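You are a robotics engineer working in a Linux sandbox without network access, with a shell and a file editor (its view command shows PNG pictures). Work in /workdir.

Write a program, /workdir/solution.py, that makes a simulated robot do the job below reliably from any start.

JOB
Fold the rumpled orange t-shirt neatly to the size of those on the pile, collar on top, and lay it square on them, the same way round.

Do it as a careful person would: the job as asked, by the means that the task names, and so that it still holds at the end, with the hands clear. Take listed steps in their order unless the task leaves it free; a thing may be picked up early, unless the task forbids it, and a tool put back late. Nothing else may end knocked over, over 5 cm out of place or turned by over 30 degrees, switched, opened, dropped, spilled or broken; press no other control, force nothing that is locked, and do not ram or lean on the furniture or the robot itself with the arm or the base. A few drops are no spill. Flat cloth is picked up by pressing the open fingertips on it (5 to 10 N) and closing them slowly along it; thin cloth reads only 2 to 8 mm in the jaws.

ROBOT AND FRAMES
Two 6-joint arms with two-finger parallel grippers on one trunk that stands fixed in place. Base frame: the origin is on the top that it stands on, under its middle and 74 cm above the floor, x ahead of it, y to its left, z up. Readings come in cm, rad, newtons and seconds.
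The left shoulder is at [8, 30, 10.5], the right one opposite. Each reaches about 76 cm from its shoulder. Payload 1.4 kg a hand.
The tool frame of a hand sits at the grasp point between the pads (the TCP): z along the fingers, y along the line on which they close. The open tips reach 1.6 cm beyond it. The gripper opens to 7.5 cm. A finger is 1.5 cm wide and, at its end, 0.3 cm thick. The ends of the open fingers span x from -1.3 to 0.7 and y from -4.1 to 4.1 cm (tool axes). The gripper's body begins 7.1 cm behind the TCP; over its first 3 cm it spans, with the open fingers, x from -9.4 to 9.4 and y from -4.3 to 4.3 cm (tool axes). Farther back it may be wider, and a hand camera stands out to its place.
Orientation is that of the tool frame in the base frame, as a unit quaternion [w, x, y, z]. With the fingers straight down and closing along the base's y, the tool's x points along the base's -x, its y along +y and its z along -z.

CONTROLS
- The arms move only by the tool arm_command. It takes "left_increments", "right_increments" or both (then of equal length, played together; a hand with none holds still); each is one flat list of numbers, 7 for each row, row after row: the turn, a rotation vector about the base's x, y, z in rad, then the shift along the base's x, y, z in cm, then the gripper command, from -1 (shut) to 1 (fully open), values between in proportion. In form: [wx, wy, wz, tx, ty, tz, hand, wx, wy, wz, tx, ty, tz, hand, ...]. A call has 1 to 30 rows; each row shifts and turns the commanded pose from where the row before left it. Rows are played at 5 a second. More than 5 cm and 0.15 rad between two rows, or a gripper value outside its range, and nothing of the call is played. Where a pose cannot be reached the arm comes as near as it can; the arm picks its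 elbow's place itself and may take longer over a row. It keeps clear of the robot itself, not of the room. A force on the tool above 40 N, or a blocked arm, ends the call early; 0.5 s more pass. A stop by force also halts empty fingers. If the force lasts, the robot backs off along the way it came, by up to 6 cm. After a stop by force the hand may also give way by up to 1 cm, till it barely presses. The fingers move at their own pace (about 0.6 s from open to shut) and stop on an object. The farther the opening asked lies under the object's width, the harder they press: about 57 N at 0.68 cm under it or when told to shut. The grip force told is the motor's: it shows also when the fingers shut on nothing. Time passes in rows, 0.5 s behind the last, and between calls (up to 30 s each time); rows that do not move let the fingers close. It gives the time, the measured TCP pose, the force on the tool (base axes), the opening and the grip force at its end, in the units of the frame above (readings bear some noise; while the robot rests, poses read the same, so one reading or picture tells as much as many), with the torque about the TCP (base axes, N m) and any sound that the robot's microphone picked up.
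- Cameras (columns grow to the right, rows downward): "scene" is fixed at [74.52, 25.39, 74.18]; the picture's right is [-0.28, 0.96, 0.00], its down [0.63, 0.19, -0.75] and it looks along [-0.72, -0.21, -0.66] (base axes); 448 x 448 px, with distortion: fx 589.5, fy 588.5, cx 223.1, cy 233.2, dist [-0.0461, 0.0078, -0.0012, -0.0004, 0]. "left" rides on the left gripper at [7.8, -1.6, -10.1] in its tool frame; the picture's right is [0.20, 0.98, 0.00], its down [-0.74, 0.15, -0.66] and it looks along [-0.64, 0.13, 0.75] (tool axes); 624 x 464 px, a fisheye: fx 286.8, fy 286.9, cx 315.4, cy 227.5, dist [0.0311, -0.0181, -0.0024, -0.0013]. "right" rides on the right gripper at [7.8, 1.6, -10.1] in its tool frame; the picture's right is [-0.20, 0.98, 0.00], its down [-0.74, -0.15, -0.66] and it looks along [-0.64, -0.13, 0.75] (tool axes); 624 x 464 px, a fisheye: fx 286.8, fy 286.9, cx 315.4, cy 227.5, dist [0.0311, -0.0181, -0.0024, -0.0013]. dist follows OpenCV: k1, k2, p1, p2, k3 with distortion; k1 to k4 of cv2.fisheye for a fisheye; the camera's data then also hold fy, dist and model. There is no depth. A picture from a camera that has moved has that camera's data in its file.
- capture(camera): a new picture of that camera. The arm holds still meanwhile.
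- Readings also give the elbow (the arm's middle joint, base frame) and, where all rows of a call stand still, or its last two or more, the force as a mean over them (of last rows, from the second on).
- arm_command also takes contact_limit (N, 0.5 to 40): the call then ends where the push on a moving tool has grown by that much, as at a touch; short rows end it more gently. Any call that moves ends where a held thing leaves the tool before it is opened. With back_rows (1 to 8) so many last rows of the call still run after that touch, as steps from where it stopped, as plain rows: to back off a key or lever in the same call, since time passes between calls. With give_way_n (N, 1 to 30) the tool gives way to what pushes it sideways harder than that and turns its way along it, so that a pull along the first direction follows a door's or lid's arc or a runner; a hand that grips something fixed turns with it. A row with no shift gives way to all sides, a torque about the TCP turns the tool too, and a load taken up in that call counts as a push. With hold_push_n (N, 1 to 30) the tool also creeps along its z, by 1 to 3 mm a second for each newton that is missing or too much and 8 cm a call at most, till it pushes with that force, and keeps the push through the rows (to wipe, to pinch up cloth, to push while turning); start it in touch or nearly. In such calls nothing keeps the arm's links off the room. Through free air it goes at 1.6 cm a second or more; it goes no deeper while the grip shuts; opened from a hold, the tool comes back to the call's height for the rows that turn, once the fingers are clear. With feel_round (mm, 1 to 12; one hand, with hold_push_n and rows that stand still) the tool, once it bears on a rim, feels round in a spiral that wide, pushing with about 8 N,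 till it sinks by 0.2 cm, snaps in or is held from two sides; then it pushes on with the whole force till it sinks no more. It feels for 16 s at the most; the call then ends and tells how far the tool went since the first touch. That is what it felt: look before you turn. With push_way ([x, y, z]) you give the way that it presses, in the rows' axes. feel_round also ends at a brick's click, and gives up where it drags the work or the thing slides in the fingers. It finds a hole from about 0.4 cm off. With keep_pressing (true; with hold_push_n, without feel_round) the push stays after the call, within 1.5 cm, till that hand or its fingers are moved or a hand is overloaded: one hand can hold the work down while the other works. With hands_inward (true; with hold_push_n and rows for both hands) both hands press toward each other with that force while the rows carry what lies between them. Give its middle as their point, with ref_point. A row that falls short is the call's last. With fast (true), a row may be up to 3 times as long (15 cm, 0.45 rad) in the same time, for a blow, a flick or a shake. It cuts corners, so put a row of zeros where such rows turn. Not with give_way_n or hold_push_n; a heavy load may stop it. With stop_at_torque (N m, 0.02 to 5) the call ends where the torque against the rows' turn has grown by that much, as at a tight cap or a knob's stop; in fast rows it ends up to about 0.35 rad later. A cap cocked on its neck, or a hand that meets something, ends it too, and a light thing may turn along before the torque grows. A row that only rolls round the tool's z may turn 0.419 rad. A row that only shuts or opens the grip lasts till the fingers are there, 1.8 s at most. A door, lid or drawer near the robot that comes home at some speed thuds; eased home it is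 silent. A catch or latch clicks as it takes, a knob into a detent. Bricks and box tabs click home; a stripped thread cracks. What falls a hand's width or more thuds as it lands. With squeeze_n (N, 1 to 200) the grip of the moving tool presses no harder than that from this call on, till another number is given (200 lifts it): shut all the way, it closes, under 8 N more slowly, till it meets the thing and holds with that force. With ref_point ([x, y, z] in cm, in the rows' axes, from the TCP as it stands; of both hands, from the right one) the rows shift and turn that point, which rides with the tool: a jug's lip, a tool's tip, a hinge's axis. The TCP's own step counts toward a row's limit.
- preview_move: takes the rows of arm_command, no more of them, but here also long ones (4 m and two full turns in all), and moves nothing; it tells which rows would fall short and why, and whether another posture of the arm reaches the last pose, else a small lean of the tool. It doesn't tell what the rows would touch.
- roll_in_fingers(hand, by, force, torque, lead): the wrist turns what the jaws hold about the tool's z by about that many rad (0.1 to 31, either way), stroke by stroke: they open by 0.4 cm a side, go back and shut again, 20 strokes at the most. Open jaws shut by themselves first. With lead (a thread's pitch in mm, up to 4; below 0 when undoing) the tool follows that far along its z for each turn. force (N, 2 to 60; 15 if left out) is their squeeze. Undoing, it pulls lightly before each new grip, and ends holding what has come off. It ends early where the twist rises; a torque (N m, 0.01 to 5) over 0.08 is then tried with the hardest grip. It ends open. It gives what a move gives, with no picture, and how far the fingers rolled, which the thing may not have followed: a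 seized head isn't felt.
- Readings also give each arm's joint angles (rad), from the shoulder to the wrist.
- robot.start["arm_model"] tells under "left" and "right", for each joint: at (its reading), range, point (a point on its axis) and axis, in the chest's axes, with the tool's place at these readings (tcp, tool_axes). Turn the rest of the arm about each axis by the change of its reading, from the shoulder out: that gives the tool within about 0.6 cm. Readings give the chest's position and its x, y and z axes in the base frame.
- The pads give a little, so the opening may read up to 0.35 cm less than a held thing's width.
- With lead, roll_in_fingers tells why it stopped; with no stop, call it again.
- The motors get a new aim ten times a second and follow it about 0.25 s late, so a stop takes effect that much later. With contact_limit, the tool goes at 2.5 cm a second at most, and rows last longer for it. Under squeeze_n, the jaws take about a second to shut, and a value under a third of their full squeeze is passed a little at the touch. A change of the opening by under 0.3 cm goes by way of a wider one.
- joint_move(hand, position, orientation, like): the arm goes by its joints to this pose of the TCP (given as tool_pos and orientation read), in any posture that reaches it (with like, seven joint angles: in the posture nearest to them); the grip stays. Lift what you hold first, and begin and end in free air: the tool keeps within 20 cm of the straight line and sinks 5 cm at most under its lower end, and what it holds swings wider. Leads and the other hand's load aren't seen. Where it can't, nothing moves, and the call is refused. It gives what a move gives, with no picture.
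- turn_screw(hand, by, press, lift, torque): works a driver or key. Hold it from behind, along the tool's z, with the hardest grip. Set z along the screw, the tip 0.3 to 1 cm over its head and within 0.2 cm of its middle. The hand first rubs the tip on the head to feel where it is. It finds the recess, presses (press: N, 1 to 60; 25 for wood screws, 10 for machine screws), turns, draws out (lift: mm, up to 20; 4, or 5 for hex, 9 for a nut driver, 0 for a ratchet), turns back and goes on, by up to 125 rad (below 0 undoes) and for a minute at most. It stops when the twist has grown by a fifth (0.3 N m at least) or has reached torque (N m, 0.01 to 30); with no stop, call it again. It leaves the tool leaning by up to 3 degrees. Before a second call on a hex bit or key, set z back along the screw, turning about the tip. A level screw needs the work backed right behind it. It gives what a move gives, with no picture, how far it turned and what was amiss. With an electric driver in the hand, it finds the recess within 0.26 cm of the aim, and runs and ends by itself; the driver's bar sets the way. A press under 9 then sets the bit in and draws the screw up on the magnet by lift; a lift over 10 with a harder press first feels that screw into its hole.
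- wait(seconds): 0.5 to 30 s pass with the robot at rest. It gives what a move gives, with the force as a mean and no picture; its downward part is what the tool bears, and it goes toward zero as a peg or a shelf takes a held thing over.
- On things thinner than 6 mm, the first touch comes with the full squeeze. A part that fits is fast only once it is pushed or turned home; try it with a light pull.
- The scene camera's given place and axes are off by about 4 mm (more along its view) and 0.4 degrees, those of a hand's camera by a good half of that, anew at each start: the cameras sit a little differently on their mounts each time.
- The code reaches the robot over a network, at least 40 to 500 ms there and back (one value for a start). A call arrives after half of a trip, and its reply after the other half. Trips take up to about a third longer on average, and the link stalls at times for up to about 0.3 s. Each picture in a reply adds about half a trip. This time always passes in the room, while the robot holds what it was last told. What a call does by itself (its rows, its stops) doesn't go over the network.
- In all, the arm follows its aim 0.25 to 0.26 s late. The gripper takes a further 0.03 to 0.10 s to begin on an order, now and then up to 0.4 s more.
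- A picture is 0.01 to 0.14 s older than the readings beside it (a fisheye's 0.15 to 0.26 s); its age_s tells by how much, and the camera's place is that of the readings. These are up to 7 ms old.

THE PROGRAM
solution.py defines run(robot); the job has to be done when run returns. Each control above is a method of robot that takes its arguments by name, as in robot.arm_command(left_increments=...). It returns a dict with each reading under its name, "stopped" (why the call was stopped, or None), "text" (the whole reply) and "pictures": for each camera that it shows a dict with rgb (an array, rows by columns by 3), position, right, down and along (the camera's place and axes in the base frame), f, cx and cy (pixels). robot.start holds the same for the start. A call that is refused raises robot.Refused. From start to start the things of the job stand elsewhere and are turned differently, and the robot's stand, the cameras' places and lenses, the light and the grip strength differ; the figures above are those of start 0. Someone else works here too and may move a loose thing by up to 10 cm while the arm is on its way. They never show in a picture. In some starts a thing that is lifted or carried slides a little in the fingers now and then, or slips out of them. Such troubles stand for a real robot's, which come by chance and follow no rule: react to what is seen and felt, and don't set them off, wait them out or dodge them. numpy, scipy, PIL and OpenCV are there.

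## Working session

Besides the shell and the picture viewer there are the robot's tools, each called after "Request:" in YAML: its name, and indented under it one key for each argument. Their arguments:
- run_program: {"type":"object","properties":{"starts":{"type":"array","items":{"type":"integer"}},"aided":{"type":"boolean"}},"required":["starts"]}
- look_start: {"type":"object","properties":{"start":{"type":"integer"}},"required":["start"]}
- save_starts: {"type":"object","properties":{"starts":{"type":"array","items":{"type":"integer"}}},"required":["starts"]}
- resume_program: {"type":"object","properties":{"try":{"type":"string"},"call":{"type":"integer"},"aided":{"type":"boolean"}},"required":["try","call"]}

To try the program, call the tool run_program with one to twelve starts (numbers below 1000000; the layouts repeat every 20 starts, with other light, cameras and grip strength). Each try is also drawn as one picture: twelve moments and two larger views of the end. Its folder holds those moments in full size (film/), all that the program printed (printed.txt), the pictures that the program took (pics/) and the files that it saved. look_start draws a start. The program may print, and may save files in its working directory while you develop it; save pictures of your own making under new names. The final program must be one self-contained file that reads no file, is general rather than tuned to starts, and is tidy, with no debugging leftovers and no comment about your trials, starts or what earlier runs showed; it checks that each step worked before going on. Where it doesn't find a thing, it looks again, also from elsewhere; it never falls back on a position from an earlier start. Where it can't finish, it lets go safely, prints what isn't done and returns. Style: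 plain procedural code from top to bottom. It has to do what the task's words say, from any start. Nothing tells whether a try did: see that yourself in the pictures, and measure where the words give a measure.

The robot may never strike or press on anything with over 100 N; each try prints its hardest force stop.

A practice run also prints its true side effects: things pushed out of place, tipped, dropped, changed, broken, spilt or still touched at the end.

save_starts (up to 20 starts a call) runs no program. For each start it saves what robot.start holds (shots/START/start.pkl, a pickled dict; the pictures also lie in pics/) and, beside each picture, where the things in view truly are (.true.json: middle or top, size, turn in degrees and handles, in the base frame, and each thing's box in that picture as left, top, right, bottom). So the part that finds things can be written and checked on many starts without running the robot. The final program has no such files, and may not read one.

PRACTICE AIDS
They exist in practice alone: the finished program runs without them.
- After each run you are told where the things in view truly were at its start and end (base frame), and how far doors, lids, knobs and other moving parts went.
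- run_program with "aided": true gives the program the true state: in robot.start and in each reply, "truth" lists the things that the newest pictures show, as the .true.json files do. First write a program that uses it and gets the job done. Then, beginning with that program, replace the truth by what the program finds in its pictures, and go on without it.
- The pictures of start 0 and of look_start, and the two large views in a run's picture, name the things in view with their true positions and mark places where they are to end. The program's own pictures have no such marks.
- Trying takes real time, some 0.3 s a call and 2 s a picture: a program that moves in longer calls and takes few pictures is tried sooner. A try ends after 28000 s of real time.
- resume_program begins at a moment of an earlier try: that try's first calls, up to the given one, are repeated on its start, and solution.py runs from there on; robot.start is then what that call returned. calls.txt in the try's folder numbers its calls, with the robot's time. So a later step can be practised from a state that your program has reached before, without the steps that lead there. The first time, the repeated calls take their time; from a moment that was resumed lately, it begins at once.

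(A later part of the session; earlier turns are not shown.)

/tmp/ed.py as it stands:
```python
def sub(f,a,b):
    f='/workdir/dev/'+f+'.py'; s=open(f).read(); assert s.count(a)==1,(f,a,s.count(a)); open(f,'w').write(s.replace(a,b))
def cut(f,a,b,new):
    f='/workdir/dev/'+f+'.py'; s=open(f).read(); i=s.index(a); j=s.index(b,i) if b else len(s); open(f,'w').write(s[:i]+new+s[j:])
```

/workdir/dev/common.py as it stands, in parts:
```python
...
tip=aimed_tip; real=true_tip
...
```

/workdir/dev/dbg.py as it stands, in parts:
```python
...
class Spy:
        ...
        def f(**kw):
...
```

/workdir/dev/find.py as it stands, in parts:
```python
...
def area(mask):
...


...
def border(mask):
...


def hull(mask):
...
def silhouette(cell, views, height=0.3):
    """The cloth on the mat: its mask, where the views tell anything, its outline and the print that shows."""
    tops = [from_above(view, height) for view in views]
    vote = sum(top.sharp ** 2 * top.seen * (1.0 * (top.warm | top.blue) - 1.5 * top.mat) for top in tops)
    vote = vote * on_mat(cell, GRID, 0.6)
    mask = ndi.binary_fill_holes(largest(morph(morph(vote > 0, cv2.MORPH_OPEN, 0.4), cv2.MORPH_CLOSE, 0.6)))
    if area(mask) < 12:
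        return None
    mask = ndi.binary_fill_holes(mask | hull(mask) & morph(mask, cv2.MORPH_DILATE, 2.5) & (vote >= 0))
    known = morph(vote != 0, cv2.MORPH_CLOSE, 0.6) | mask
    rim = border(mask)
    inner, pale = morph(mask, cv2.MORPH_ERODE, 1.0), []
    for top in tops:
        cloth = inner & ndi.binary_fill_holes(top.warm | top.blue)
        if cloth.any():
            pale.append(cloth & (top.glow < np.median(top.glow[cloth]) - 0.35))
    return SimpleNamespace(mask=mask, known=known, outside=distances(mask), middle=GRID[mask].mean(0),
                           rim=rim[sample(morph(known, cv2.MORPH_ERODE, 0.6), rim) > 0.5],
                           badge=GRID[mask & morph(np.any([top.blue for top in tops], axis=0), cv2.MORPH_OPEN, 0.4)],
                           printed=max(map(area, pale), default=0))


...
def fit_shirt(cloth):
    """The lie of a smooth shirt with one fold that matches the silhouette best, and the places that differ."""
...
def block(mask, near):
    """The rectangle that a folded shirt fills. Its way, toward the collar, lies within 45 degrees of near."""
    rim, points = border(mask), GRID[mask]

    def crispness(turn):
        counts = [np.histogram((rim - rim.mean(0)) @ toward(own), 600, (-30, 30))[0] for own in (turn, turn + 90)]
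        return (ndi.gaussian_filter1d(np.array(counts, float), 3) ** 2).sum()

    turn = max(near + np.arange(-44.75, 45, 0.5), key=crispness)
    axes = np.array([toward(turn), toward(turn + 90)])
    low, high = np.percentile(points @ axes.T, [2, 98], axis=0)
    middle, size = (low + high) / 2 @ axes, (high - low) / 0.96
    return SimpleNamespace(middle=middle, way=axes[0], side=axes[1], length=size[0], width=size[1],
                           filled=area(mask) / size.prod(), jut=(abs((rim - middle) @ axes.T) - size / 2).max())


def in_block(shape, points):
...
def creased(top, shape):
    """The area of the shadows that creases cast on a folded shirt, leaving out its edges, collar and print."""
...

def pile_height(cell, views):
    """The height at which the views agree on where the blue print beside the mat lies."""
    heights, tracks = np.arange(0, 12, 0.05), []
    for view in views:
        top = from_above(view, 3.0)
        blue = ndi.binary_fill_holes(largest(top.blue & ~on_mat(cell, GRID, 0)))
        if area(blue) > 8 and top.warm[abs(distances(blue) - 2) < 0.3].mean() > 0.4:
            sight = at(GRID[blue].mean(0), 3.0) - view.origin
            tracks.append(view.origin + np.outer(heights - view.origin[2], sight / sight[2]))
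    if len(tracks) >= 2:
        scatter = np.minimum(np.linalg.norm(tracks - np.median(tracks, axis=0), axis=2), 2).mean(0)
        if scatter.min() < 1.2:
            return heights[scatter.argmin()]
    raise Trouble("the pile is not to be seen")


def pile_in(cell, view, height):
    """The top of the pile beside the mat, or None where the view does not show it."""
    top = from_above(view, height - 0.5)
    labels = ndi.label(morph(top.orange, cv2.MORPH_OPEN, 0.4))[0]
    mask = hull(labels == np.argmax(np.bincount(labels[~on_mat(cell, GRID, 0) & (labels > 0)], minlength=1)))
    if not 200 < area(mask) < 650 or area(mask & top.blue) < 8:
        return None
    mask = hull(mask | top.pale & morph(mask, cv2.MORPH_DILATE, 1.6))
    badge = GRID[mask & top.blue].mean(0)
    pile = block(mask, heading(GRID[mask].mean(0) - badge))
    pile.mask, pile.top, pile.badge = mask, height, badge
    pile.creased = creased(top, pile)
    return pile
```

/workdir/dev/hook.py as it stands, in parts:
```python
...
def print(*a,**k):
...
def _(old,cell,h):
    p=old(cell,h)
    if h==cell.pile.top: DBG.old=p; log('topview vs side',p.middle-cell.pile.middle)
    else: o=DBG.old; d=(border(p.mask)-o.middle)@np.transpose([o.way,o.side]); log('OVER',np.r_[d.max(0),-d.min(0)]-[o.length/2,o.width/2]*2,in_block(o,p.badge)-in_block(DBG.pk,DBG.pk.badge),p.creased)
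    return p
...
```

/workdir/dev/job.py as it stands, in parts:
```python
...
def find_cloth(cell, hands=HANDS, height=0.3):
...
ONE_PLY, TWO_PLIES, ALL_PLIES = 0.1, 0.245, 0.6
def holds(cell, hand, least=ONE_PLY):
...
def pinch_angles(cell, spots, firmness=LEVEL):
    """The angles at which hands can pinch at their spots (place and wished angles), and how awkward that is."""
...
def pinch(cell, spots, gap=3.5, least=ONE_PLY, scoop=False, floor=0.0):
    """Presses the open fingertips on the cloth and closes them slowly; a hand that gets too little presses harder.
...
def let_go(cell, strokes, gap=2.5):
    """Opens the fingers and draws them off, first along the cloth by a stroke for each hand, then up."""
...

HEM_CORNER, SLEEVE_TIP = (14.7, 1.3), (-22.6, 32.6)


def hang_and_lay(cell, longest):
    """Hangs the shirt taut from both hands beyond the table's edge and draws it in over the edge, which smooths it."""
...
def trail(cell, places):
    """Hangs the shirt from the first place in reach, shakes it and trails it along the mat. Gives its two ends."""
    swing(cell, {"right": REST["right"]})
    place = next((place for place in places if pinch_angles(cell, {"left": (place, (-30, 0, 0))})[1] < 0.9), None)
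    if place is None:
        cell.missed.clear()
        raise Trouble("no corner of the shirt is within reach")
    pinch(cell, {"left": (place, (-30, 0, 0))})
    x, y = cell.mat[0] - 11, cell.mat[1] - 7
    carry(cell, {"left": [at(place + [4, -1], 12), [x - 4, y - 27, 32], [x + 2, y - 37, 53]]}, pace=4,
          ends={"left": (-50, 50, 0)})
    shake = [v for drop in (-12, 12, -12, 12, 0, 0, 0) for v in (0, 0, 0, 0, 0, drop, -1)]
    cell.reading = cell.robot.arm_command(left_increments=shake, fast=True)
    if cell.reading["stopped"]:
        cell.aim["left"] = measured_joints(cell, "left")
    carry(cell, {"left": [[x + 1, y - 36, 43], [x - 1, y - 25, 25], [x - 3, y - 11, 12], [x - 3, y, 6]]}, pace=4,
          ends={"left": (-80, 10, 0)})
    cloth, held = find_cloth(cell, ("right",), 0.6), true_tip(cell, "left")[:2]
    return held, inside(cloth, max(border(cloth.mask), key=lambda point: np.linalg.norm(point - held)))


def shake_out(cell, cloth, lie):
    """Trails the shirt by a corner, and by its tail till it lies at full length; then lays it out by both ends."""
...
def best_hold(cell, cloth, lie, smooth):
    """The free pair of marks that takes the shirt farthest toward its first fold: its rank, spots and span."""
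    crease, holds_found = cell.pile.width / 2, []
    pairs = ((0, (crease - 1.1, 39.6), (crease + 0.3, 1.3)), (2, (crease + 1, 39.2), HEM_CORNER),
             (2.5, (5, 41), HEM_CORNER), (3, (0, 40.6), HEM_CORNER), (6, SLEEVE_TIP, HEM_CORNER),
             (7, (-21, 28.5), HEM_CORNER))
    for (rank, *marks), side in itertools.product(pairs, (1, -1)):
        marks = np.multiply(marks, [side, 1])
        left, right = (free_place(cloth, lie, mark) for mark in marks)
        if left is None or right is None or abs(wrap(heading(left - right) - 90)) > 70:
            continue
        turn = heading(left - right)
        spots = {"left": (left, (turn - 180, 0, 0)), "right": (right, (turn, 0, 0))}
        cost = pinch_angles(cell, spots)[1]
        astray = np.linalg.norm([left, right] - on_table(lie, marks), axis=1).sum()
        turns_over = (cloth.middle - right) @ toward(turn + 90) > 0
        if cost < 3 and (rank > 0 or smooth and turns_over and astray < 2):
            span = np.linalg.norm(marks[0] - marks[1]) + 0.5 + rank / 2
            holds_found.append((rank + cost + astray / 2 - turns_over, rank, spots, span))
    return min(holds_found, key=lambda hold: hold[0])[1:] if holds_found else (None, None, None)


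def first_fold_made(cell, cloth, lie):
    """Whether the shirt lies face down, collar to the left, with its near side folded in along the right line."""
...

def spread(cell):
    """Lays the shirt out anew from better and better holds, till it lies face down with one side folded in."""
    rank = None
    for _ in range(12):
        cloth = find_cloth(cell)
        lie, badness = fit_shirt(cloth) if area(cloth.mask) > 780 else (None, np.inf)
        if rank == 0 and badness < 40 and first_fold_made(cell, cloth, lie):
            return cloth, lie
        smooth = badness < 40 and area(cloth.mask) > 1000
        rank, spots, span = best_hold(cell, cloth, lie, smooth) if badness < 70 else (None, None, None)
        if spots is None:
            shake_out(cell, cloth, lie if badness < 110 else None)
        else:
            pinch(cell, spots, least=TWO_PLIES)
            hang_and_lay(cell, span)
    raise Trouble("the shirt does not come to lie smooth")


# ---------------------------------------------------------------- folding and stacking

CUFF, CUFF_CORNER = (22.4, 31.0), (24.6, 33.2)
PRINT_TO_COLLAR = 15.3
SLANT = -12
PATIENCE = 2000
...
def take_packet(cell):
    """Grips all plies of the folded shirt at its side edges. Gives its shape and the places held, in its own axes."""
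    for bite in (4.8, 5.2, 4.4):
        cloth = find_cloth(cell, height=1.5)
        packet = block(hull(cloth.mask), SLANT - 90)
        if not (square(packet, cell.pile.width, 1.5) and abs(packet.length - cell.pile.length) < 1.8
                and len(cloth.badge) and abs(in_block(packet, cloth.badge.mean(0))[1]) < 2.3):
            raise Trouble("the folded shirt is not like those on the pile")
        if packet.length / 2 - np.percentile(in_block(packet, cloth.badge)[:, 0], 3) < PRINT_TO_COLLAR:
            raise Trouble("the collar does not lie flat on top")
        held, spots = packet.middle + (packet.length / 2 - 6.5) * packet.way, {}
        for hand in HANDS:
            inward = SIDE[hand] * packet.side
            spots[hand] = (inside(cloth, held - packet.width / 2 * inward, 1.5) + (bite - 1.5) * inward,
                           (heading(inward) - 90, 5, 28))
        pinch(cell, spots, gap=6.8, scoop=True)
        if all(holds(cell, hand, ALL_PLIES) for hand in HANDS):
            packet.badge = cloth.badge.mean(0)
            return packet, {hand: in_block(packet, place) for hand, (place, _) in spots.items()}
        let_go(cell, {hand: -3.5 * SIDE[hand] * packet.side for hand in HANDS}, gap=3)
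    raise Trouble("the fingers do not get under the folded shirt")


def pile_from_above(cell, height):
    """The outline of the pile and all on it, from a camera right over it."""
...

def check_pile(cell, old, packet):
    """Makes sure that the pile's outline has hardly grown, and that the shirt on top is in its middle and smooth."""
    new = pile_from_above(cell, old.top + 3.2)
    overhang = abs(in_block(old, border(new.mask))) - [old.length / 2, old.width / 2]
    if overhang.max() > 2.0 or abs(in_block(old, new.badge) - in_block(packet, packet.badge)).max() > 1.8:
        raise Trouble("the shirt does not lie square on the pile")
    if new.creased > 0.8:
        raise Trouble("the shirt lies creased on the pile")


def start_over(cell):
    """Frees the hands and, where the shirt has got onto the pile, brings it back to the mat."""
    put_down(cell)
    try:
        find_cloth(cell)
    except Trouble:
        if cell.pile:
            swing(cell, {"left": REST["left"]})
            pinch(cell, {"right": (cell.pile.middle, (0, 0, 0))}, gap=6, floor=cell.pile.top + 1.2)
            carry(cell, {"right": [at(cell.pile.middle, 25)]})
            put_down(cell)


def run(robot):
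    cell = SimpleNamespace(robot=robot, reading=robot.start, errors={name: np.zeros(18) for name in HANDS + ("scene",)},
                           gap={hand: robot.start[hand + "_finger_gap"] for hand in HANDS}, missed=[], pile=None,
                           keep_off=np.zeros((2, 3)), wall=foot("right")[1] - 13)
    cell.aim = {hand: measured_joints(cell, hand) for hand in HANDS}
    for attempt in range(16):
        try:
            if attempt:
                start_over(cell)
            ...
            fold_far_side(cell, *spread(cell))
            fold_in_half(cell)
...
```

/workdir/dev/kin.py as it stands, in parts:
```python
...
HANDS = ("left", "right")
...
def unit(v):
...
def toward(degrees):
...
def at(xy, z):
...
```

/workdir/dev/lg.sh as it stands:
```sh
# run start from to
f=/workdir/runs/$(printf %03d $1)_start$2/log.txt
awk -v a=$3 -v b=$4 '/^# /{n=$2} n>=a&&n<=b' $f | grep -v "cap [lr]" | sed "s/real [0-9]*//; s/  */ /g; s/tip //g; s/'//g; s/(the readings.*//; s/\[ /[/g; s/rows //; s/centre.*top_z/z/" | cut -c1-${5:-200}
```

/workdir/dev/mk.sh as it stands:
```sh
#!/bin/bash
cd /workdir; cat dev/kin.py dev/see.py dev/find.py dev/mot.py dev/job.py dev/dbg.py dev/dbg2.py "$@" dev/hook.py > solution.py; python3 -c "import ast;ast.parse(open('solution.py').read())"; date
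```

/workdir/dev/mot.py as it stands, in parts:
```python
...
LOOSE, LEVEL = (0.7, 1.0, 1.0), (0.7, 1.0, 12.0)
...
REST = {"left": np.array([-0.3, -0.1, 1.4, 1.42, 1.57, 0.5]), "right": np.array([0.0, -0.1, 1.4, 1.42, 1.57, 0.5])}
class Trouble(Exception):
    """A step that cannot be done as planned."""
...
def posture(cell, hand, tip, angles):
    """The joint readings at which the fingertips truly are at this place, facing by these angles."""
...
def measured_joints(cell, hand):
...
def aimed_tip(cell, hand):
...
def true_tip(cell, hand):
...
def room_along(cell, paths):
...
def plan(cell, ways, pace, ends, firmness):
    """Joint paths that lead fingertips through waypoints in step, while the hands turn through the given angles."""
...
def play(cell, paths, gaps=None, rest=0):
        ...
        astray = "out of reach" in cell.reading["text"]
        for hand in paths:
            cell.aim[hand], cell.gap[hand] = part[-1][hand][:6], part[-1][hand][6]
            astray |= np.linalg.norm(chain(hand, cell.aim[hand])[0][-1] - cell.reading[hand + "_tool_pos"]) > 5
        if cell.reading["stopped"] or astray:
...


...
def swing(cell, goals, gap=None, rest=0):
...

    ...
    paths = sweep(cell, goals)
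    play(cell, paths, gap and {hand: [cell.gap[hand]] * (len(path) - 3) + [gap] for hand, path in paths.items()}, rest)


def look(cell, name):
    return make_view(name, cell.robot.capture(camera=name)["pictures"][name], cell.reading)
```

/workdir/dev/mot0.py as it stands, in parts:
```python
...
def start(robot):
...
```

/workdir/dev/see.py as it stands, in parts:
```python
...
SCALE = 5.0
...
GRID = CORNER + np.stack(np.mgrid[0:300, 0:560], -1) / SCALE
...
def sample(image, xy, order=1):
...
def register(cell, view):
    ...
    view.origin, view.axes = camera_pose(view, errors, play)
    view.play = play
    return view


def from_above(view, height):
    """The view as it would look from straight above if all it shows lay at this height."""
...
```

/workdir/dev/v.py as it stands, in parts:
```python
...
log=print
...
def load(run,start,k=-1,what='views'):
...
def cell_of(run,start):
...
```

View /workdir/pics/t.png

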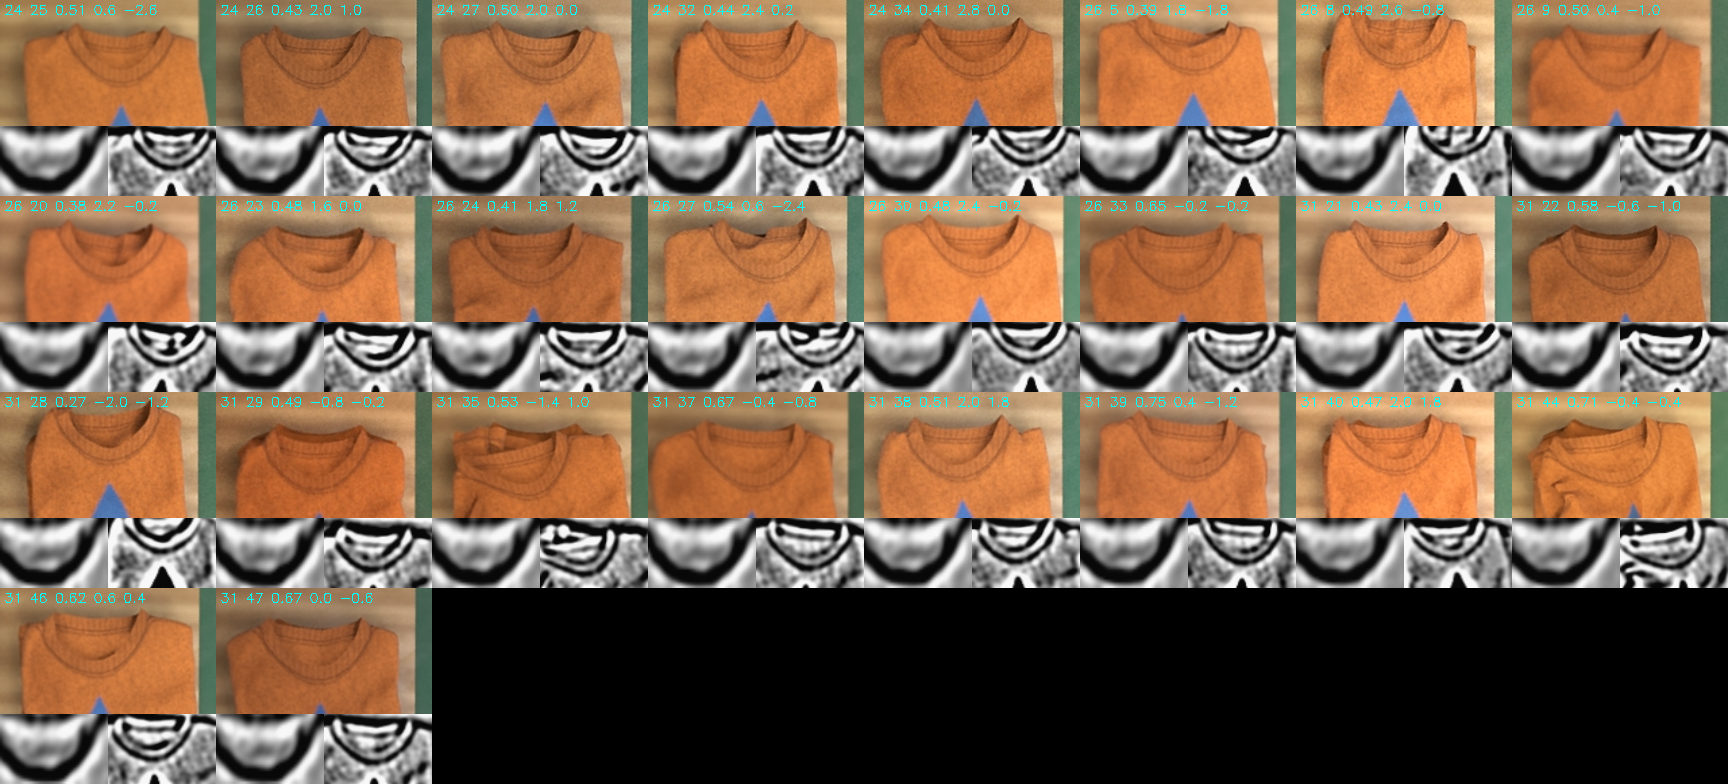

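```bash
cd /workdir; cat > dev/coll.py <<'E'
exec(open('/workdir/dev/v.py').read())
def collar(top,shape,badge):
    light=np.log(top.rgb[...,0]+5.); dark=ndi.gaussian_filter(light,.7*SCALE)-ndi.gaussian_filter(light,.25*SCALE)
    best=[]
    for R in (5.4,6.0,6.6):
        seam=toward(np.linspace(125,235,23)).T*[6,R]+[6,0]
        lows=np.mgrid[7.2:9.4:.2,-3:3.1:.2].reshape(2,-1).T+in_block(shape,badge)
        sc=np.clip(sample(dark,shape.middle+(lows[:,None]+seam)@[shape.way,shape.side])/.02,-1,1).mean(1)
        best.append((sc.max(),*lows[sc.argmax()],lows[sc.argmax()][0]-in_block(shape,badge)[0],R))
    return np.array(max(best))
for r in (24,26,31):
  for d in sorted(glob.glob('/workdir/runs/%03d_start*'%r),key=lambda d:int(d.split('start')[1])):
    s=int(d.split('start')[1]); cell=cell_of(r,s); fs=sorted(glob.glob(d+'/*_pile.pkl'))
    for l in open(d+'/log.txt'):
        if l.startswith('== take_packet'):
            n=int(l.split()[-1]); f=[f for f in sorted(glob.glob(d+'/*_views.pkl')) if int(f[-13:-10])>n]
            if not f: continue
            vs=pickle.load(open(f[0],'rb')); c=silhouette(cell,vs,1.5); p=block(hull(c.mask),SLANT-90); print(); print(r,s,end=' ')
            for v in vs[:2]:
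                t=from_above(v,2.5); print(collar(t,p,GRID[t.blue&c.mask].mean(0)),end=' ')
        if not l.startswith('== check_pile'): continue
        n=int(l.split()[-1]); k=[i for i,f in enumerate(fs) if int(f[-12:-9])>n]
        if not k: continue
        vo,vn=[pickle.load(open(fs[k[0]+i],'rb')) for i in(-1,0)]; po=pile_in(cell,vo,3.3); pn=pile_in(cell,vn,6.5)
        print('PILE',collar(from_above(vn,6),po,pn.badge),end='')
E
python3 dev/coll.py | sed 's/  */ /g;s/\[ /[/g;s/ \]/]/g'
```

```text
24 20 [0.35 6.86 -0.92 8.6 5.4] [0.62 7.39 0.58 9.2 5.4] 
24 24 [0.96 3.93 -0.41 7.2 5.4] [0.97 4.43 -0.49 7.6 5.4] 
24 25 [0.97 4.28 -0.91 7.4 5.4] [1. 4.76 -0.96 7.6 5.4] PILE [1. 4.67 -1.52 7.4 5.4]
24 26 [0.97 4.31 0.33 7.2 5.4] [1. 4.66 0.52 7.6 5.4] PILE [1. 4.57 0.5 7.4 5.4]
24 27 [0.99 4.36 -1.13 7.4 5.4] [0.97 4.67 -0.91 7.6 5.4] PILE [1. 5.04 -0.72 7.2 5.4]
24 30 [0.51 6.48 1.67 8. 5.4] [0.49 6.28 -0.74 7.6 6.6] 
24 32 [0.73 5.29 0.1 7.2 6.] [1. 5.56 0.43 7.4 5.4] PILE [1. 5.35 -0.44 7.4 5.4]
24 34 [0.83 4.87 -1.38 7.4 5.4] [1. 5.11 -1.22 7.6 5.4] PILE [1. 5.64 -0.56 7.6 5.4]
24 36 [0.23 7.82 -2.36 9.2 6.] [0.48 7.35 -2.83 8.8 6.] 
26 5 [0.65 4.71 -1.37 7.2 5.4] [0.98 5.29 -0.95 7.4 5.4] PILE [1. 6.2 -0.85 7.4 5.4]
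26 8 [0.52 6.08 -1.77 7.2 5.4] [1. 6.17 -1.71 7.6 5.4] PILE [1. 6.86 0.05 7.6 5.4]
26 9 [0.55 4.43 -1.36 7.2 5.4] [0.9 4.54 -1.03 7.4 5.4] PILE [1. 4.43 -0.08 7.4 5.4]
26 18 [0.59 6.7 -4.05 9.2 5.4] [0.96 4.95 -1.13 7.4 5.4] 
26 20 [0.91 5.06 -0.17 7.8 5.4] [0.98 5.13 -0.25 7.8 5.4] PILE [1. 4.71 -0.95 7.4 5.4]
26 23 [1. 3.73 -0.33 7.2 5.4] [0.93 4.46 -0.19 7.8 6.] PILE [1. 4.12 -0.15 7.8 6.]
26 24 [0.9 4.49 0.16 7.2 6.] [0.98 4.92 0.38 7.4 6.] PILE [1. 4.48 0.77 7.6 6.]
26 27 [0.74 4.63 -1.72 7.2 5.4] [1. 5.05 -2.06 7.4 5.4] PILE [1. 4.87 -1.5 7.4 5.4]
26 30 [0. 5.8 1.29 7.2 6.6] [0.64 7.04 1.52 8. 6.] 
26 30 [0.66 4.98 -1.28 7.4 5.4] [0.97 5.56 -1.03 7.6 5.4] PILE [1. 5.5 -0.83 7.6 5.4]
26 33 [0.67 3.07 -1.02 7.2 5.4] [0.97 3.57 -0.93 7.6 5.4] PILE [1. 3.63 0.6 7.6 5.4]
31 21 [0.71 4.82 -1.4 7.6 6.] [0.95 4.98 -0.91 7.8 6.] PILE [1. 4.93 -0.76 7.6 5.4]
31 22 [0.96 2.99 -0.72 7.6 6.] [0.98 3.4 -0.94 7.8 6.] PILE [1. 3.48 0.14 7.4 5.4]
31 28 [0.44 7.44 -1.66 9. 6.6] [0.53 5.65 -1.36 7.6 5.4] PILE [1. 6.24 -0.18 7.2 5.4]
31 29 [0.99 3.31 0.17 7.2 5.4] [0.99 3.82 0.36 7.8 5.4] PILE [1. 3.36 0.55 7.6 6.]
31 35 [0.39 2.82 2.66 7.2 6.] [0.82 2.26 1.23 7.2 5.4] PILE [0.87 2.43 1.81 7.6 5.4]
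31 37 [0.95 3.5 -1.29 7.2 5.4] [1. 3.95 -1.26 7.6 6.] PILE [1. 3.67 -0.28 7.6 6.]
31 38 [0.81 3.79 -0.43 7.2 5.4] [0.98 4.34 -0.54 7.6 5.4] PILE [1. 4.48 1.38 7.4 5.4]
31 39 [0.59 3.94 -0.57 7.2 5.4] [0.82 4.41 -0.89 7.6 5.4] PILE [1. 4.41 -0.38 7.4 5.4]
31 40 [0.37 5.19 -0.91 7.2 6.] [0.75 5.28 -0.24 7.6 5.4] PILE [1. 5.1 1.27 7.2 5.4]
31 44 [0.3 4.6 0.81 7.2 6.6] [0.8 4.24 -0.97 7.2 5.4] PILE [0.95 3.91 1.35 7.2 6.6]
31 46 [0.88 3.83 0.61 7.2 6.] [0.99 3.95 0.6 7.6 5.4] PILE [1. 4.35 1.4 7.4 5.4]
31 47 [0.99 3.79 -0.57 7.2 6.6] [0.96 4.05 -0.38 7.8 6.6] PILE [1. 4.01 0.31 7.6 6.]
```

```bash
cd /workdir; dev/lg.sh 31 39 78 83 300; grep -H "held thing" runs/031_*/log.txt | sed 's/  */ /g' | cut -c1-330; python3 - <<'E'
import cv2,numpy as np
ims=[cv2.imread(f'/workdir/runs/031_start44/{n}_top.jpg')[10:225,125:485] for n in (349,358,370)]
import glob
ims+=[cv2.imread(f)[10:225,125:485] for f in sorted(glob.glob('/workdir/runs/031_start37/*_top.jpg'))[2:11]]
cv2.imwrite('/workdir/pics/t.png',np.vstack([np.hstack(ims[i:i+4]) for i in (0,4,8)]))
E
```

```text
# 78 cap scene {z: 3.0, own_corners: [[15.9, -12.0, 0.4], [33.3, -9.9, 0.2], [45.8, 12.8, 1.2], [24.3, 17.7, 3.0]], lies_open: 0.74, neck: [23.3, 25.8, 0.2]}
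cloth 1123 printed 25.84
fit [21.87 7.03 351.89 174.67 -10.65 -1.2 3.42 -1.96] 103 creases [9.76 11.04]
== shake_out 78
== trail 78
# 79 t 200.5 7 | r [34.9 -27. 24.9] [-32 22 16] err [0.2 0.5 0.3] F [3 0 4] gap 0.19
pinch [array([42. , 13.8])] [[-30.0, 0.0, 0.0]] 0.0
# 80 t 204.8 16 | l [42.1 14. 11. ] [-29 4 1] err [0.1 0.2 2. ] F [3 -1 1] gap 3.52
# 81 t 208.5 11 | l [42.4 13.9 0.5] [-30 0 1] err [0.4 0.1 2.2] F [1 0 2] gap 0.29
# 82 t 212.0 18 | l [29.6 7.2 36.4] [-43 45 0] err [-5.2 8.7 -15. ] F [1 0 2] gap 0.29 left hand out of reach, approached as far as the arm can: row 12 (row 12: joint 4 at its end (1 is at the shoulder); short by 1.4 cm and 0.035 rad)
TROUBLE Setback: a move fell short
== put_down 82
# 83 t 213.1 1 | r [34.8 -27.1 24.6] [-32 22 15] err [0.1 0.4 0.1] F [1 0 2] gap 0.19
runs/031_start39/log.txt:# 64 t 162.3 real 1087 rows 12 | r tip [15.7 -9.4 0.3] [51 0 0] err [ 0.1 -0. 2. ] F [1 1 3] gap 1.98 stopped in row 10 (right hand): the held thing left the tool; the commanded pose is now the measured one
```

View /workdir/pics/t.png

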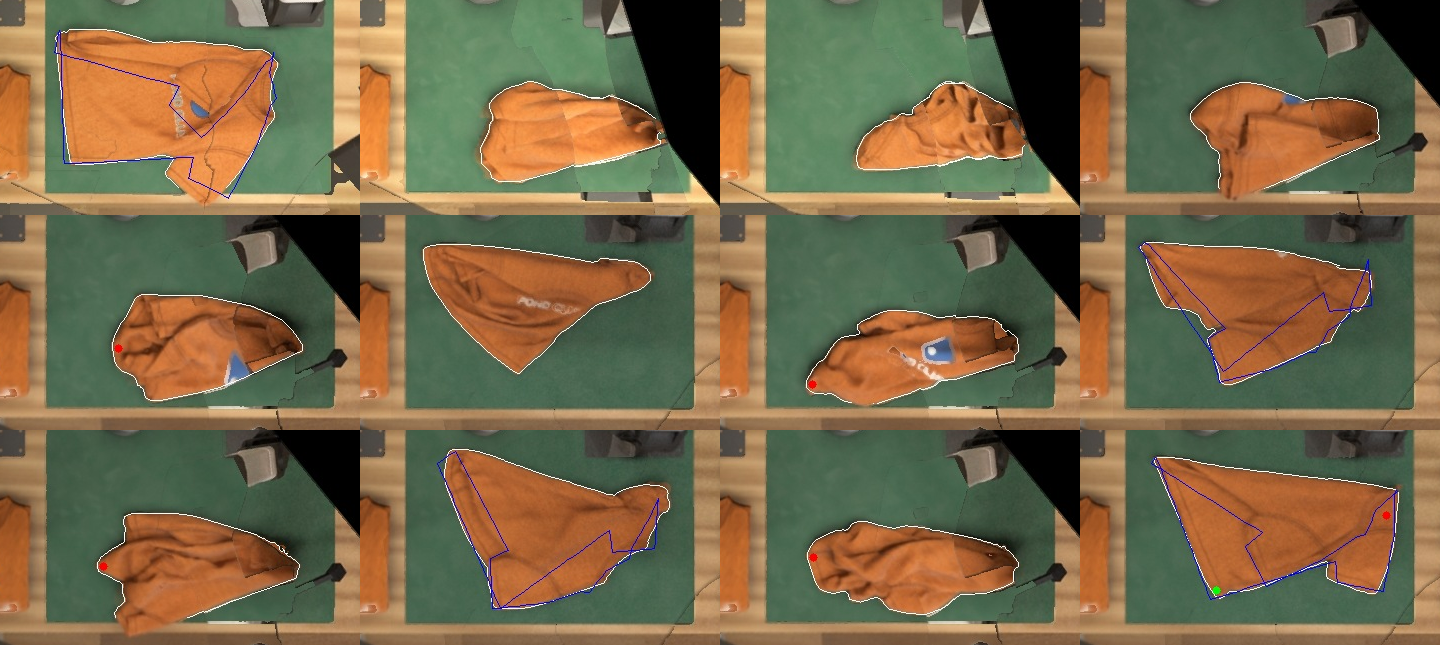

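```bash
cd /workdir; cat > /tmp/a.py <<'E'
exec(open('/workdir/dev/v.py').read())
for s in (39,46):
  cell=cell_of(31,s); x, y = cell.mat[0] - 11, cell.mat[1] - 7; print(s,cell.errors['left'][:6].round(3))
  for name,first,ends in (('old',lambda p:p+[4,-1],(-50,50,0)),('new',lambda p:p+4*unit([x-4,y-27]-p),[(-40,38,0),(-50,50,0)])):
    out=[]
    for px in (10,18,26,34,42):
      for py in (-10,0,14,26):
        p=np.array([px,py],float); cell.aim=dict(REST); a,c=pinch_angles(cell,{'left':(p,(-30,0,0))})
        if c>=.9: continue
        cell.aim['left']=posture(cell,'left',at(p,-1.6),a[0])
        P=plan(cell,{"left": [at(first(p), 12), [x - 4, y - 27, 32], [x + 2, y - 37, 53]]},4,{'left':ends},LOOSE)
        out.append((px,py,round(float(room_along(cell,P)),1),round(float(min(q[2] for q in P['left'])),2)))
    print(name,out)
E
python3 /tmp/a.py | sed 's/, /,/g'; grep -B1 "^# 82 " runs/031_start39/log.txt | head -1 | cut -c1-200; python3 -c "
import pickle;d=pickle.load(open('/workdir/shots/0/start.pkl','rb'));m=d['arm_model']['left'];print(str(m)[:900])"
```

```text
39 [-0.    0.   -0.   -0.04 -0.01  0.01]
# 81 t 208.5 real 1392 rows 11  | l tip [42.4 13.9  0.5] [-30   0   1] err [0.4 0.1 2.2] F [1 0 2] gap 0.29
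{'at': [0.00768, 0.43127, 0.0, 1.3097, 1.41738, 1.56259, 0.00855], 'range': [[-2.58309, 3.01942], [-1.53589, 2.05949], [0.0, 0.0], [0.03491, 3.05433], [-1.53589, 1.53589], [0.03491, 3.10669], [-2.05949, 2.05949]], 'point': [[6.0, 30.0, -4.09], [8.0, 29.98, 0.0], [8.0, 29.98, 0.0], [19.03, 29.9, 23.99], [44.19, 29.71, 25.75], [48.02, 29.68, 18.29], [44.01, 29.68, 14.82]], 'axis': [[0.0, 0.0, -1.0], [0.0077, 1.0, 0.0], [0.0, 0.0, 0.0], [0.0077, 1.0, 0.0], [0.0077, 1.0, 0.0], [0.9998, -0.0077, -0.0168], [0.0168, 0.0081, 0.9998]], 'slides': [False, False, False, False, False, False, False], 'tcp': [39.39, 29.57, 1.8], 'tool_axes': [[-0.9999, -0.001, 0.0168], [-0.0011, 1.0, -0.0081], [-0.0168, -0.0081, -0.9998]]}Traceback (most recent call last):
  File "/tmp/a.py", line 8, in <module>
    p=np.array([px,py],float); cell.aim=dict(REST); a,c=pinch_angles(cell,{'left':(p,(-30,0,0))})
                                                        ~~~~~~~~~~~~^^^^^^^^^^^^^^^^^^^^^^^^^^^^^
  File "/workdir/dev/job.py", line 60, in pinch_angles
    return angles, cost + sum(np.linalg.norm(place - other) < 1.5 for place, _ in spots.values() for other in cell.missed)
                          ~~~^^^^^^^^^^^^^^^^^^^^^^^^^^^^^^^^^^^^^^^^^^^^^^^^^^^^^^^^^^^^^^^^^^^^^^^^^^^^^^^^^^^^^^^^^^^^^
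  File "/workdir/dev/job.py", line 60, in <genexpr>
    return angles, cost + sum(np.linalg.norm(place - other) < 1.5 for place, _ in spots.values() for other in cell.missed)
                                                                                                              ^^^^^^^^^^^
AttributeError: 'types.SimpleNamespace' object has no attribute 'missed'
```

```bash
cd /workdir; python3 - <<'E'
import re,glob,numpy as np
E=[]
for f in glob.glob('runs/0[23][146]_start*/log.txt'):
    L=[l for l in open(f) if l.startswith('# ')]
    for a,b in zip(L,L[1:]):
        if ' cap ' in b and ' t ' in a:
            for h,e in re.findall(r'\| (.) tip.*?err \[([^]]*)\]',a): E.append((round(float(np.linalg.norm(np.array(e.split(),float))),1),f[5:16],a.split()[1],h))
e=np.array([x[0] for x in E]); print(len(e),np.percentile(e,[50,90,99,99.7])); print(sorted(E)[-14:])
E
dev/lg.sh 31 39 63 68 250
```

```text
1706 [0.4 0.7 1.2 1.9]
[(1.4, '026_start24', '269', 'r'), (1.5, '021_start1/', '54', 'l'), (1.5, '026_start24', '261', 'r'), (1.5, '031_start39', '75', 'l'), (1.5, '036_start35', '9', 'r'), (1.6, '026_start24', '259', 'r'), (1.9, '021_start1/', '39', 'l'), (1.9, '021_start1/', '39', 'r'), (1.9, '026_start24', '279', 'r'), (1.9, '026_start24', '291', 'r'), (2.0, '021_start1/', '42', 'l'), (2.1, '021_start1/', '42', 'r'), (2.4, '021_start1/', '45', 'l'), (2.5, '021_start1/', '45', 'r')]
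# 63 t 159.1 11 | l [37. 16.5 0.3] [-129 -1 1] err [0.3 0.1 1.7] F [-1 -1 9] gap 0.32 | r [15.7 -9.3 0.2] [51 1 0] err [0.1 0.1 1.3] F [2 0 13] gap 0.19
# 64 t 162.3 12 | r [15.7 -9.4 0.3] [51 0 0] err [0.1 -0. 2. ] F [1 1 3] gap 1.98 stopped in row 10 (right hand): the held thing left the tool; the commanded pose is now the measured one
# 65 t 163.8 3 | r [15.7 -9.3 0.2] [51 0 0] err [0.1 0.1 1.9] F [1 0 18] gap 0.22
# 66 t 167.3 12 | r [15.8 -8.9 0.2] [51 1 1] err [0.2 0.4 2.5] F [2 1 22] gap 0.22
== hang_and_lay 66
# 67 t 172.4 17 | l [54.4 19.1 37.1] [-94 0 53] err [-0.1 -0.2 1.1] F [4 -2 4] gap 0.32 | r [54.6 -12.5 34.5] [97 0 -54] err [0.1 0.5 -1.4] F [-2 -2 -5] gap 0.19
# 68 t 173.9 3 | l [54.7 23.2 36.9] [-94 -1 53] err [0.2 -0.1 0.9] F [4 -3 5] gap 0.32 | r [54.6 -12.5 34.5] [97 0 -54] err [0.1 0.5 -1.4] F [0 0 -1] gap 0.19
```

```bash
cd /workdir; cat > /tmp/e.py <<'E'
exec(open('/tmp/ed.py').read())
sub('mot','''            for hand in paths:
                cell.aim[hand] = measured_joints(cell, hand)
''','''            cell.aim = {hand: measured_joints(cell, hand) for hand in HANDS}
''')
sub('mot','''for hand, path in paths.items()}, rest)
''','''for hand, path in paths.items()}, rest)
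    for hand in goals:
        if rest and np.linalg.norm(true_tip(cell, hand) - aimed_tip(cell, hand)) > 1.5:
            cell.aim[hand] = measured_joints(cell, hand)
''')
sub('job','''        cell.aim["left"] = measured_joints(cell, "left")
''','''        cell.aim = {hand: measured_joints(cell, hand) for hand in HANDS}
''')
sub('job','''        if packet.length / 2 - np.percentile(in_block(packet, cloth.badge)[:, 0], 3) < PRINT_TO_COLLAR:
            raise Trouble("the collar does not lie flat on top")
''','''        if max(creased(top, packet) for top in cloth.tops[:2]) > 1.1:
            raise Trouble("the folded shirt is not smooth")
''')
sub('job','PRINT_TO_COLLAR = 15.3\n','')
sub('see','    view.play = play\n','')
sub('find','printed=max(map(area, pale), default=0))','printed=max(map(area, pale), default=0), tops=tops)')
sub('find','return SimpleNamespace(middle=middle, way=axes[0]','return SimpleNamespace(mask=mask, middle=middle, way=axes[0]')
sub('find','''    pile.mask, pile.top, pile.badge = mask, height, badge
    pile.creased = creased(top, pile)
''','''    pile.top, pile.badge, pile.seen = height, badge, top
''')
sub('find','''def pile_height(''','''def find_collar(top, shape, badge):
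    """Where in a folded shirt the dark curved seam of the collar comes nearest to the print, or None."""
    light = np.log(top.rgb[..., 0] + 5.0)
    dark = ndi.gaussian_filter(light, 0.7 * SCALE) - ndi.gaussian_filter(light, 0.25 * SCALE)
    places = in_block(shape, badge) + np.mgrid[6.8:8.5:0.2, -3:3.1:0.2].reshape(2, -1).T
    seams = [(toward(np.linspace(125, 235, 23)).T + [1, 0]) * [6, wide] for wide in (5.4, 6.0)]
    points = shape.middle + (places[:, None, None] + seams) @ [shape.way, shape.side]
    scores = np.clip(sample(dark, points) / 0.02, -1, 1).mean(2).max(1)
    return places[scores.argmax()] if scores.max() > 0.85 else None


def pile_height(''')
cut('job','def check_pile','def start_over','''def check_pile(cell, old, packet):
    """Makes sure that the shirt lies within the pile's old outline, smooth, with its collar in the middle."""
    new = pile_from_above(cell, old.top + 3.2)
    overhang = abs(in_block(old, border(new.mask))) - [old.length / 2, old.width / 2]
    if overhang.max() > 2.0 or abs(in_block(old, new.badge) - in_block(packet, packet.badge)).max() > 1.8:
        raise Trouble("the shirt does not lie square on the pile")
    if creased(new.seen, new) > 0.8:
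        raise Trouble("the shirt lies creased on the pile")
    collar = find_collar(new.seen, old, new.badge)
    if collar is None or abs(collar[1]) > 1.8 or not 3.4 < old.length / 2 - collar[0] < 8:
        raise Trouble("the collar does not show in the middle on top")


''')
sub('hook','p.creased)','creased(p.seen,p),find_collar(p.seen,o,p.badge),round(o.length,1))')
cut('job','def spread','# ---------------------------------------------------------------- folding','''def take_hold(cell, spots, span):
    """Pinches both plies at two spots, at the hem farther in if need be. Gives the span between the hands."""
    pinch(cell, spots, least=TWO_PLIES)
    if holds(cell, "right", TWO_PLIES):
        return span
    hem, angles = spots["right"]
    let_go(cell, {"right": np.zeros(2)})
    pinch(cell, {"right": (hem + unit(spots["left"][0] - hem), angles)}, gap=4.5, least=TWO_PLIES)
    return span - 1


def spread(cell):
    """Lays the shirt out anew from better and better holds, till it lies face down with one side folded in."""
    rank, rough_lays = None, 0
    for _ in range(14):
        cloth = find_cloth(cell)
        lie, badness = fit_shirt(cloth) if area(cloth.mask) > 780 else (None, np.inf)
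        if rank == 0 and badness < 33 and first_fold_made(cell, cloth, lie):
            return cloth, lie
        smooth = badness < 40 and area(cloth.mask) > 1000
        rough_lays = rough_lays + 1 if badness > 30 else 0
        rank, spots, span = best_hold(cell, cloth, lie, smooth) if badness < 70 and rough_lays < 5 else NO_HOLD
        if spots is None:
            shake_out(cell, cloth, lie if badness < 110 else None)
            rough_lays = 0
        else:
            hang_and_lay(cell, take_hold(cell, spots, span))
    raise Trouble("the shirt does not come to lie smooth")


''')
sub('job','if holds_found else (None, None, None)','if holds_found else NO_HOLD')
sub('job','HEM_CORNER, SLEEVE_TIP = (14.7, 1.3), (-22.6, 32.6)\n','HEM_CORNER, SLEEVE_TIP = (14.7, 1.3), (-22.6, 32.6)\nNO_HOLD = (None, None, None)\n')
E
cp dev/job.py dev/job31.py; python3 /tmp/e.py; cat > /tmp/a.py <<'E'
exec(open('/workdir/dev/v.py').read())
for r in (24,26,31):
  for d in sorted(glob.glob('/workdir/runs/%03d_start*'%r),key=lambda d:int(d.split('start')[1])):
    s=int(d.split('start')[1]); cell=cell_of(r,s); fs=sorted(glob.glob(d+'/*_pile.pkl'))
    for l in open(d+'/log.txt'):
        if l.startswith('== take_packet'):
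            n=int(l.split()[-1]); f=[f for f in sorted(glob.glob(d+'/*_views.pkl')) if int(f[-13:-10])>n]
            if not f: continue
            vs=pickle.load(open(f[0],'rb')); c=silhouette(cell,vs,1.5); p=block(hull(c.mask),SLANT-90); print('|',r,s,max(creased(t,p) for t in c.tops[:2]),end=' ')
        if not l.startswith('== check_pile'): continue
        n=int(l.split()[-1]); k=[i for i,f in enumerate(fs) if int(f[-12:-9])>n]
        if not k: continue
        vo,vn=[pickle.load(open(fs[k[0]+i],'rb')) for i in(-1,0)]; po=pile_in(cell,vo,3.3); pn=pile_in(cell,vn,6.5); c=find_collar(pn.seen,po,pn.badge)
        print(c if c is None else (c-[po.length/2,0]).round(1),end='')
E
python3 /tmp/a.py; echo; dev/mk.sh; python3 dev/fake.py 0 2>&1 | tail -3; python3 dev/sum.py 031 | grep -o "b[0-9]*([^ ]* FAR" | tr '\n' ' '; python3 dev/sum.py 026 | grep -o "b[0-9]*([^ ]* FAR" | tr '\n' ' '
```

```text
| 24 20 2.88 | 24 24 0.0 | 24 25 0.0 [-6.1 -1.5]| 24 26 0.0 [-6.2  0.5]| 24 27 0.16 [-6.  -0.7]| 24 30 1.52 | 24 32 0.0 [-5.6 -0.4]| 24 34 0.0 [-5.2 -0.6]| 24 36 0.0 | 26 5 0.0 [-4.9 -0.8]| 26 8 0.0 [-4.1  0.1]| 26 9 2.16 [-6.2 -0.1]| 26 18 1.8 | 26 20 0.0 [-6. -1.]| 26 23 0.44 [-7.  -0.1]| 26 24 0.92 [-6.5  0.6]| 26 27 0.0 [-6.1 -1.5]| 26 30 3.2 | 26 30 0.0 [-5.5 -0.8]| 26 33 0.24 [-7.1  0.6]| 31 21 0.0 [-5.7 -0.8]| 31 22 0.0 [-7.5  0.1]| 31 28 0.0 [-4.7 -0.2]| 31 29 0.0 [-7.5  0.5]| 31 35 8.0 [-8.3  1.8]| 31 37 0.0 [-7.2 -0.5]| 31 38 0.0 [-6.2  1.4]| 31 39 0.24 [-6.5 -0.4]| 31 40 0.0 [-5.8  1.3]| 31 44 1.24 [-7.3  1. ]| 31 46 0.0 [-6.6  1.4]| 31 47 0.0 [-7.1  0.5]
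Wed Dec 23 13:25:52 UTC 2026
Setback: the collar does not show in the middle on top
FAILED
0 ok 1150 s 522 calls
b9(9.3,9.1) FAR b5(10.0,9.2) FAR b5(9.7,8.3) FAR b9(9.4,9.7) FAR b9(8.9,10.6) FAR b7(10.0,9.5) FAR b6(9.5,10.0) FAR b6(9.8,9.5) FAR b14(8.8,8.4) FAR b5(9.5,9.6) FAR b8(9.9,10.3) FAR b9(9.5,8.9) FAR b7(9.8,9.6) FAR b7(9.4,8.3) FAR b8(9.5,9.6) FAR b13(9.4,8.0) FAR b9(9.3,9.3) FAR b8(9.5,9.7) FAR b9(9.2,9.6) FAR b6(10.3,9.1) FAR b5(9.8,8.4) FAR b8(9.9,8.2) FAR b8(9.5,9.7) FAR b11(9.9,9.1) FAR b8(10.1,9.1) FAR b6(9.6,9.3) FAR b7(8.5,9.5) FAR b8(10.1,9.5) FAR 
```

```bash
cd /workdir; sed -i 's/rank == 0 and badness < 33/rank == 0 and badness < 25/' dev/job.py; dev/mk.sh
```

```text
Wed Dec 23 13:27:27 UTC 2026
```

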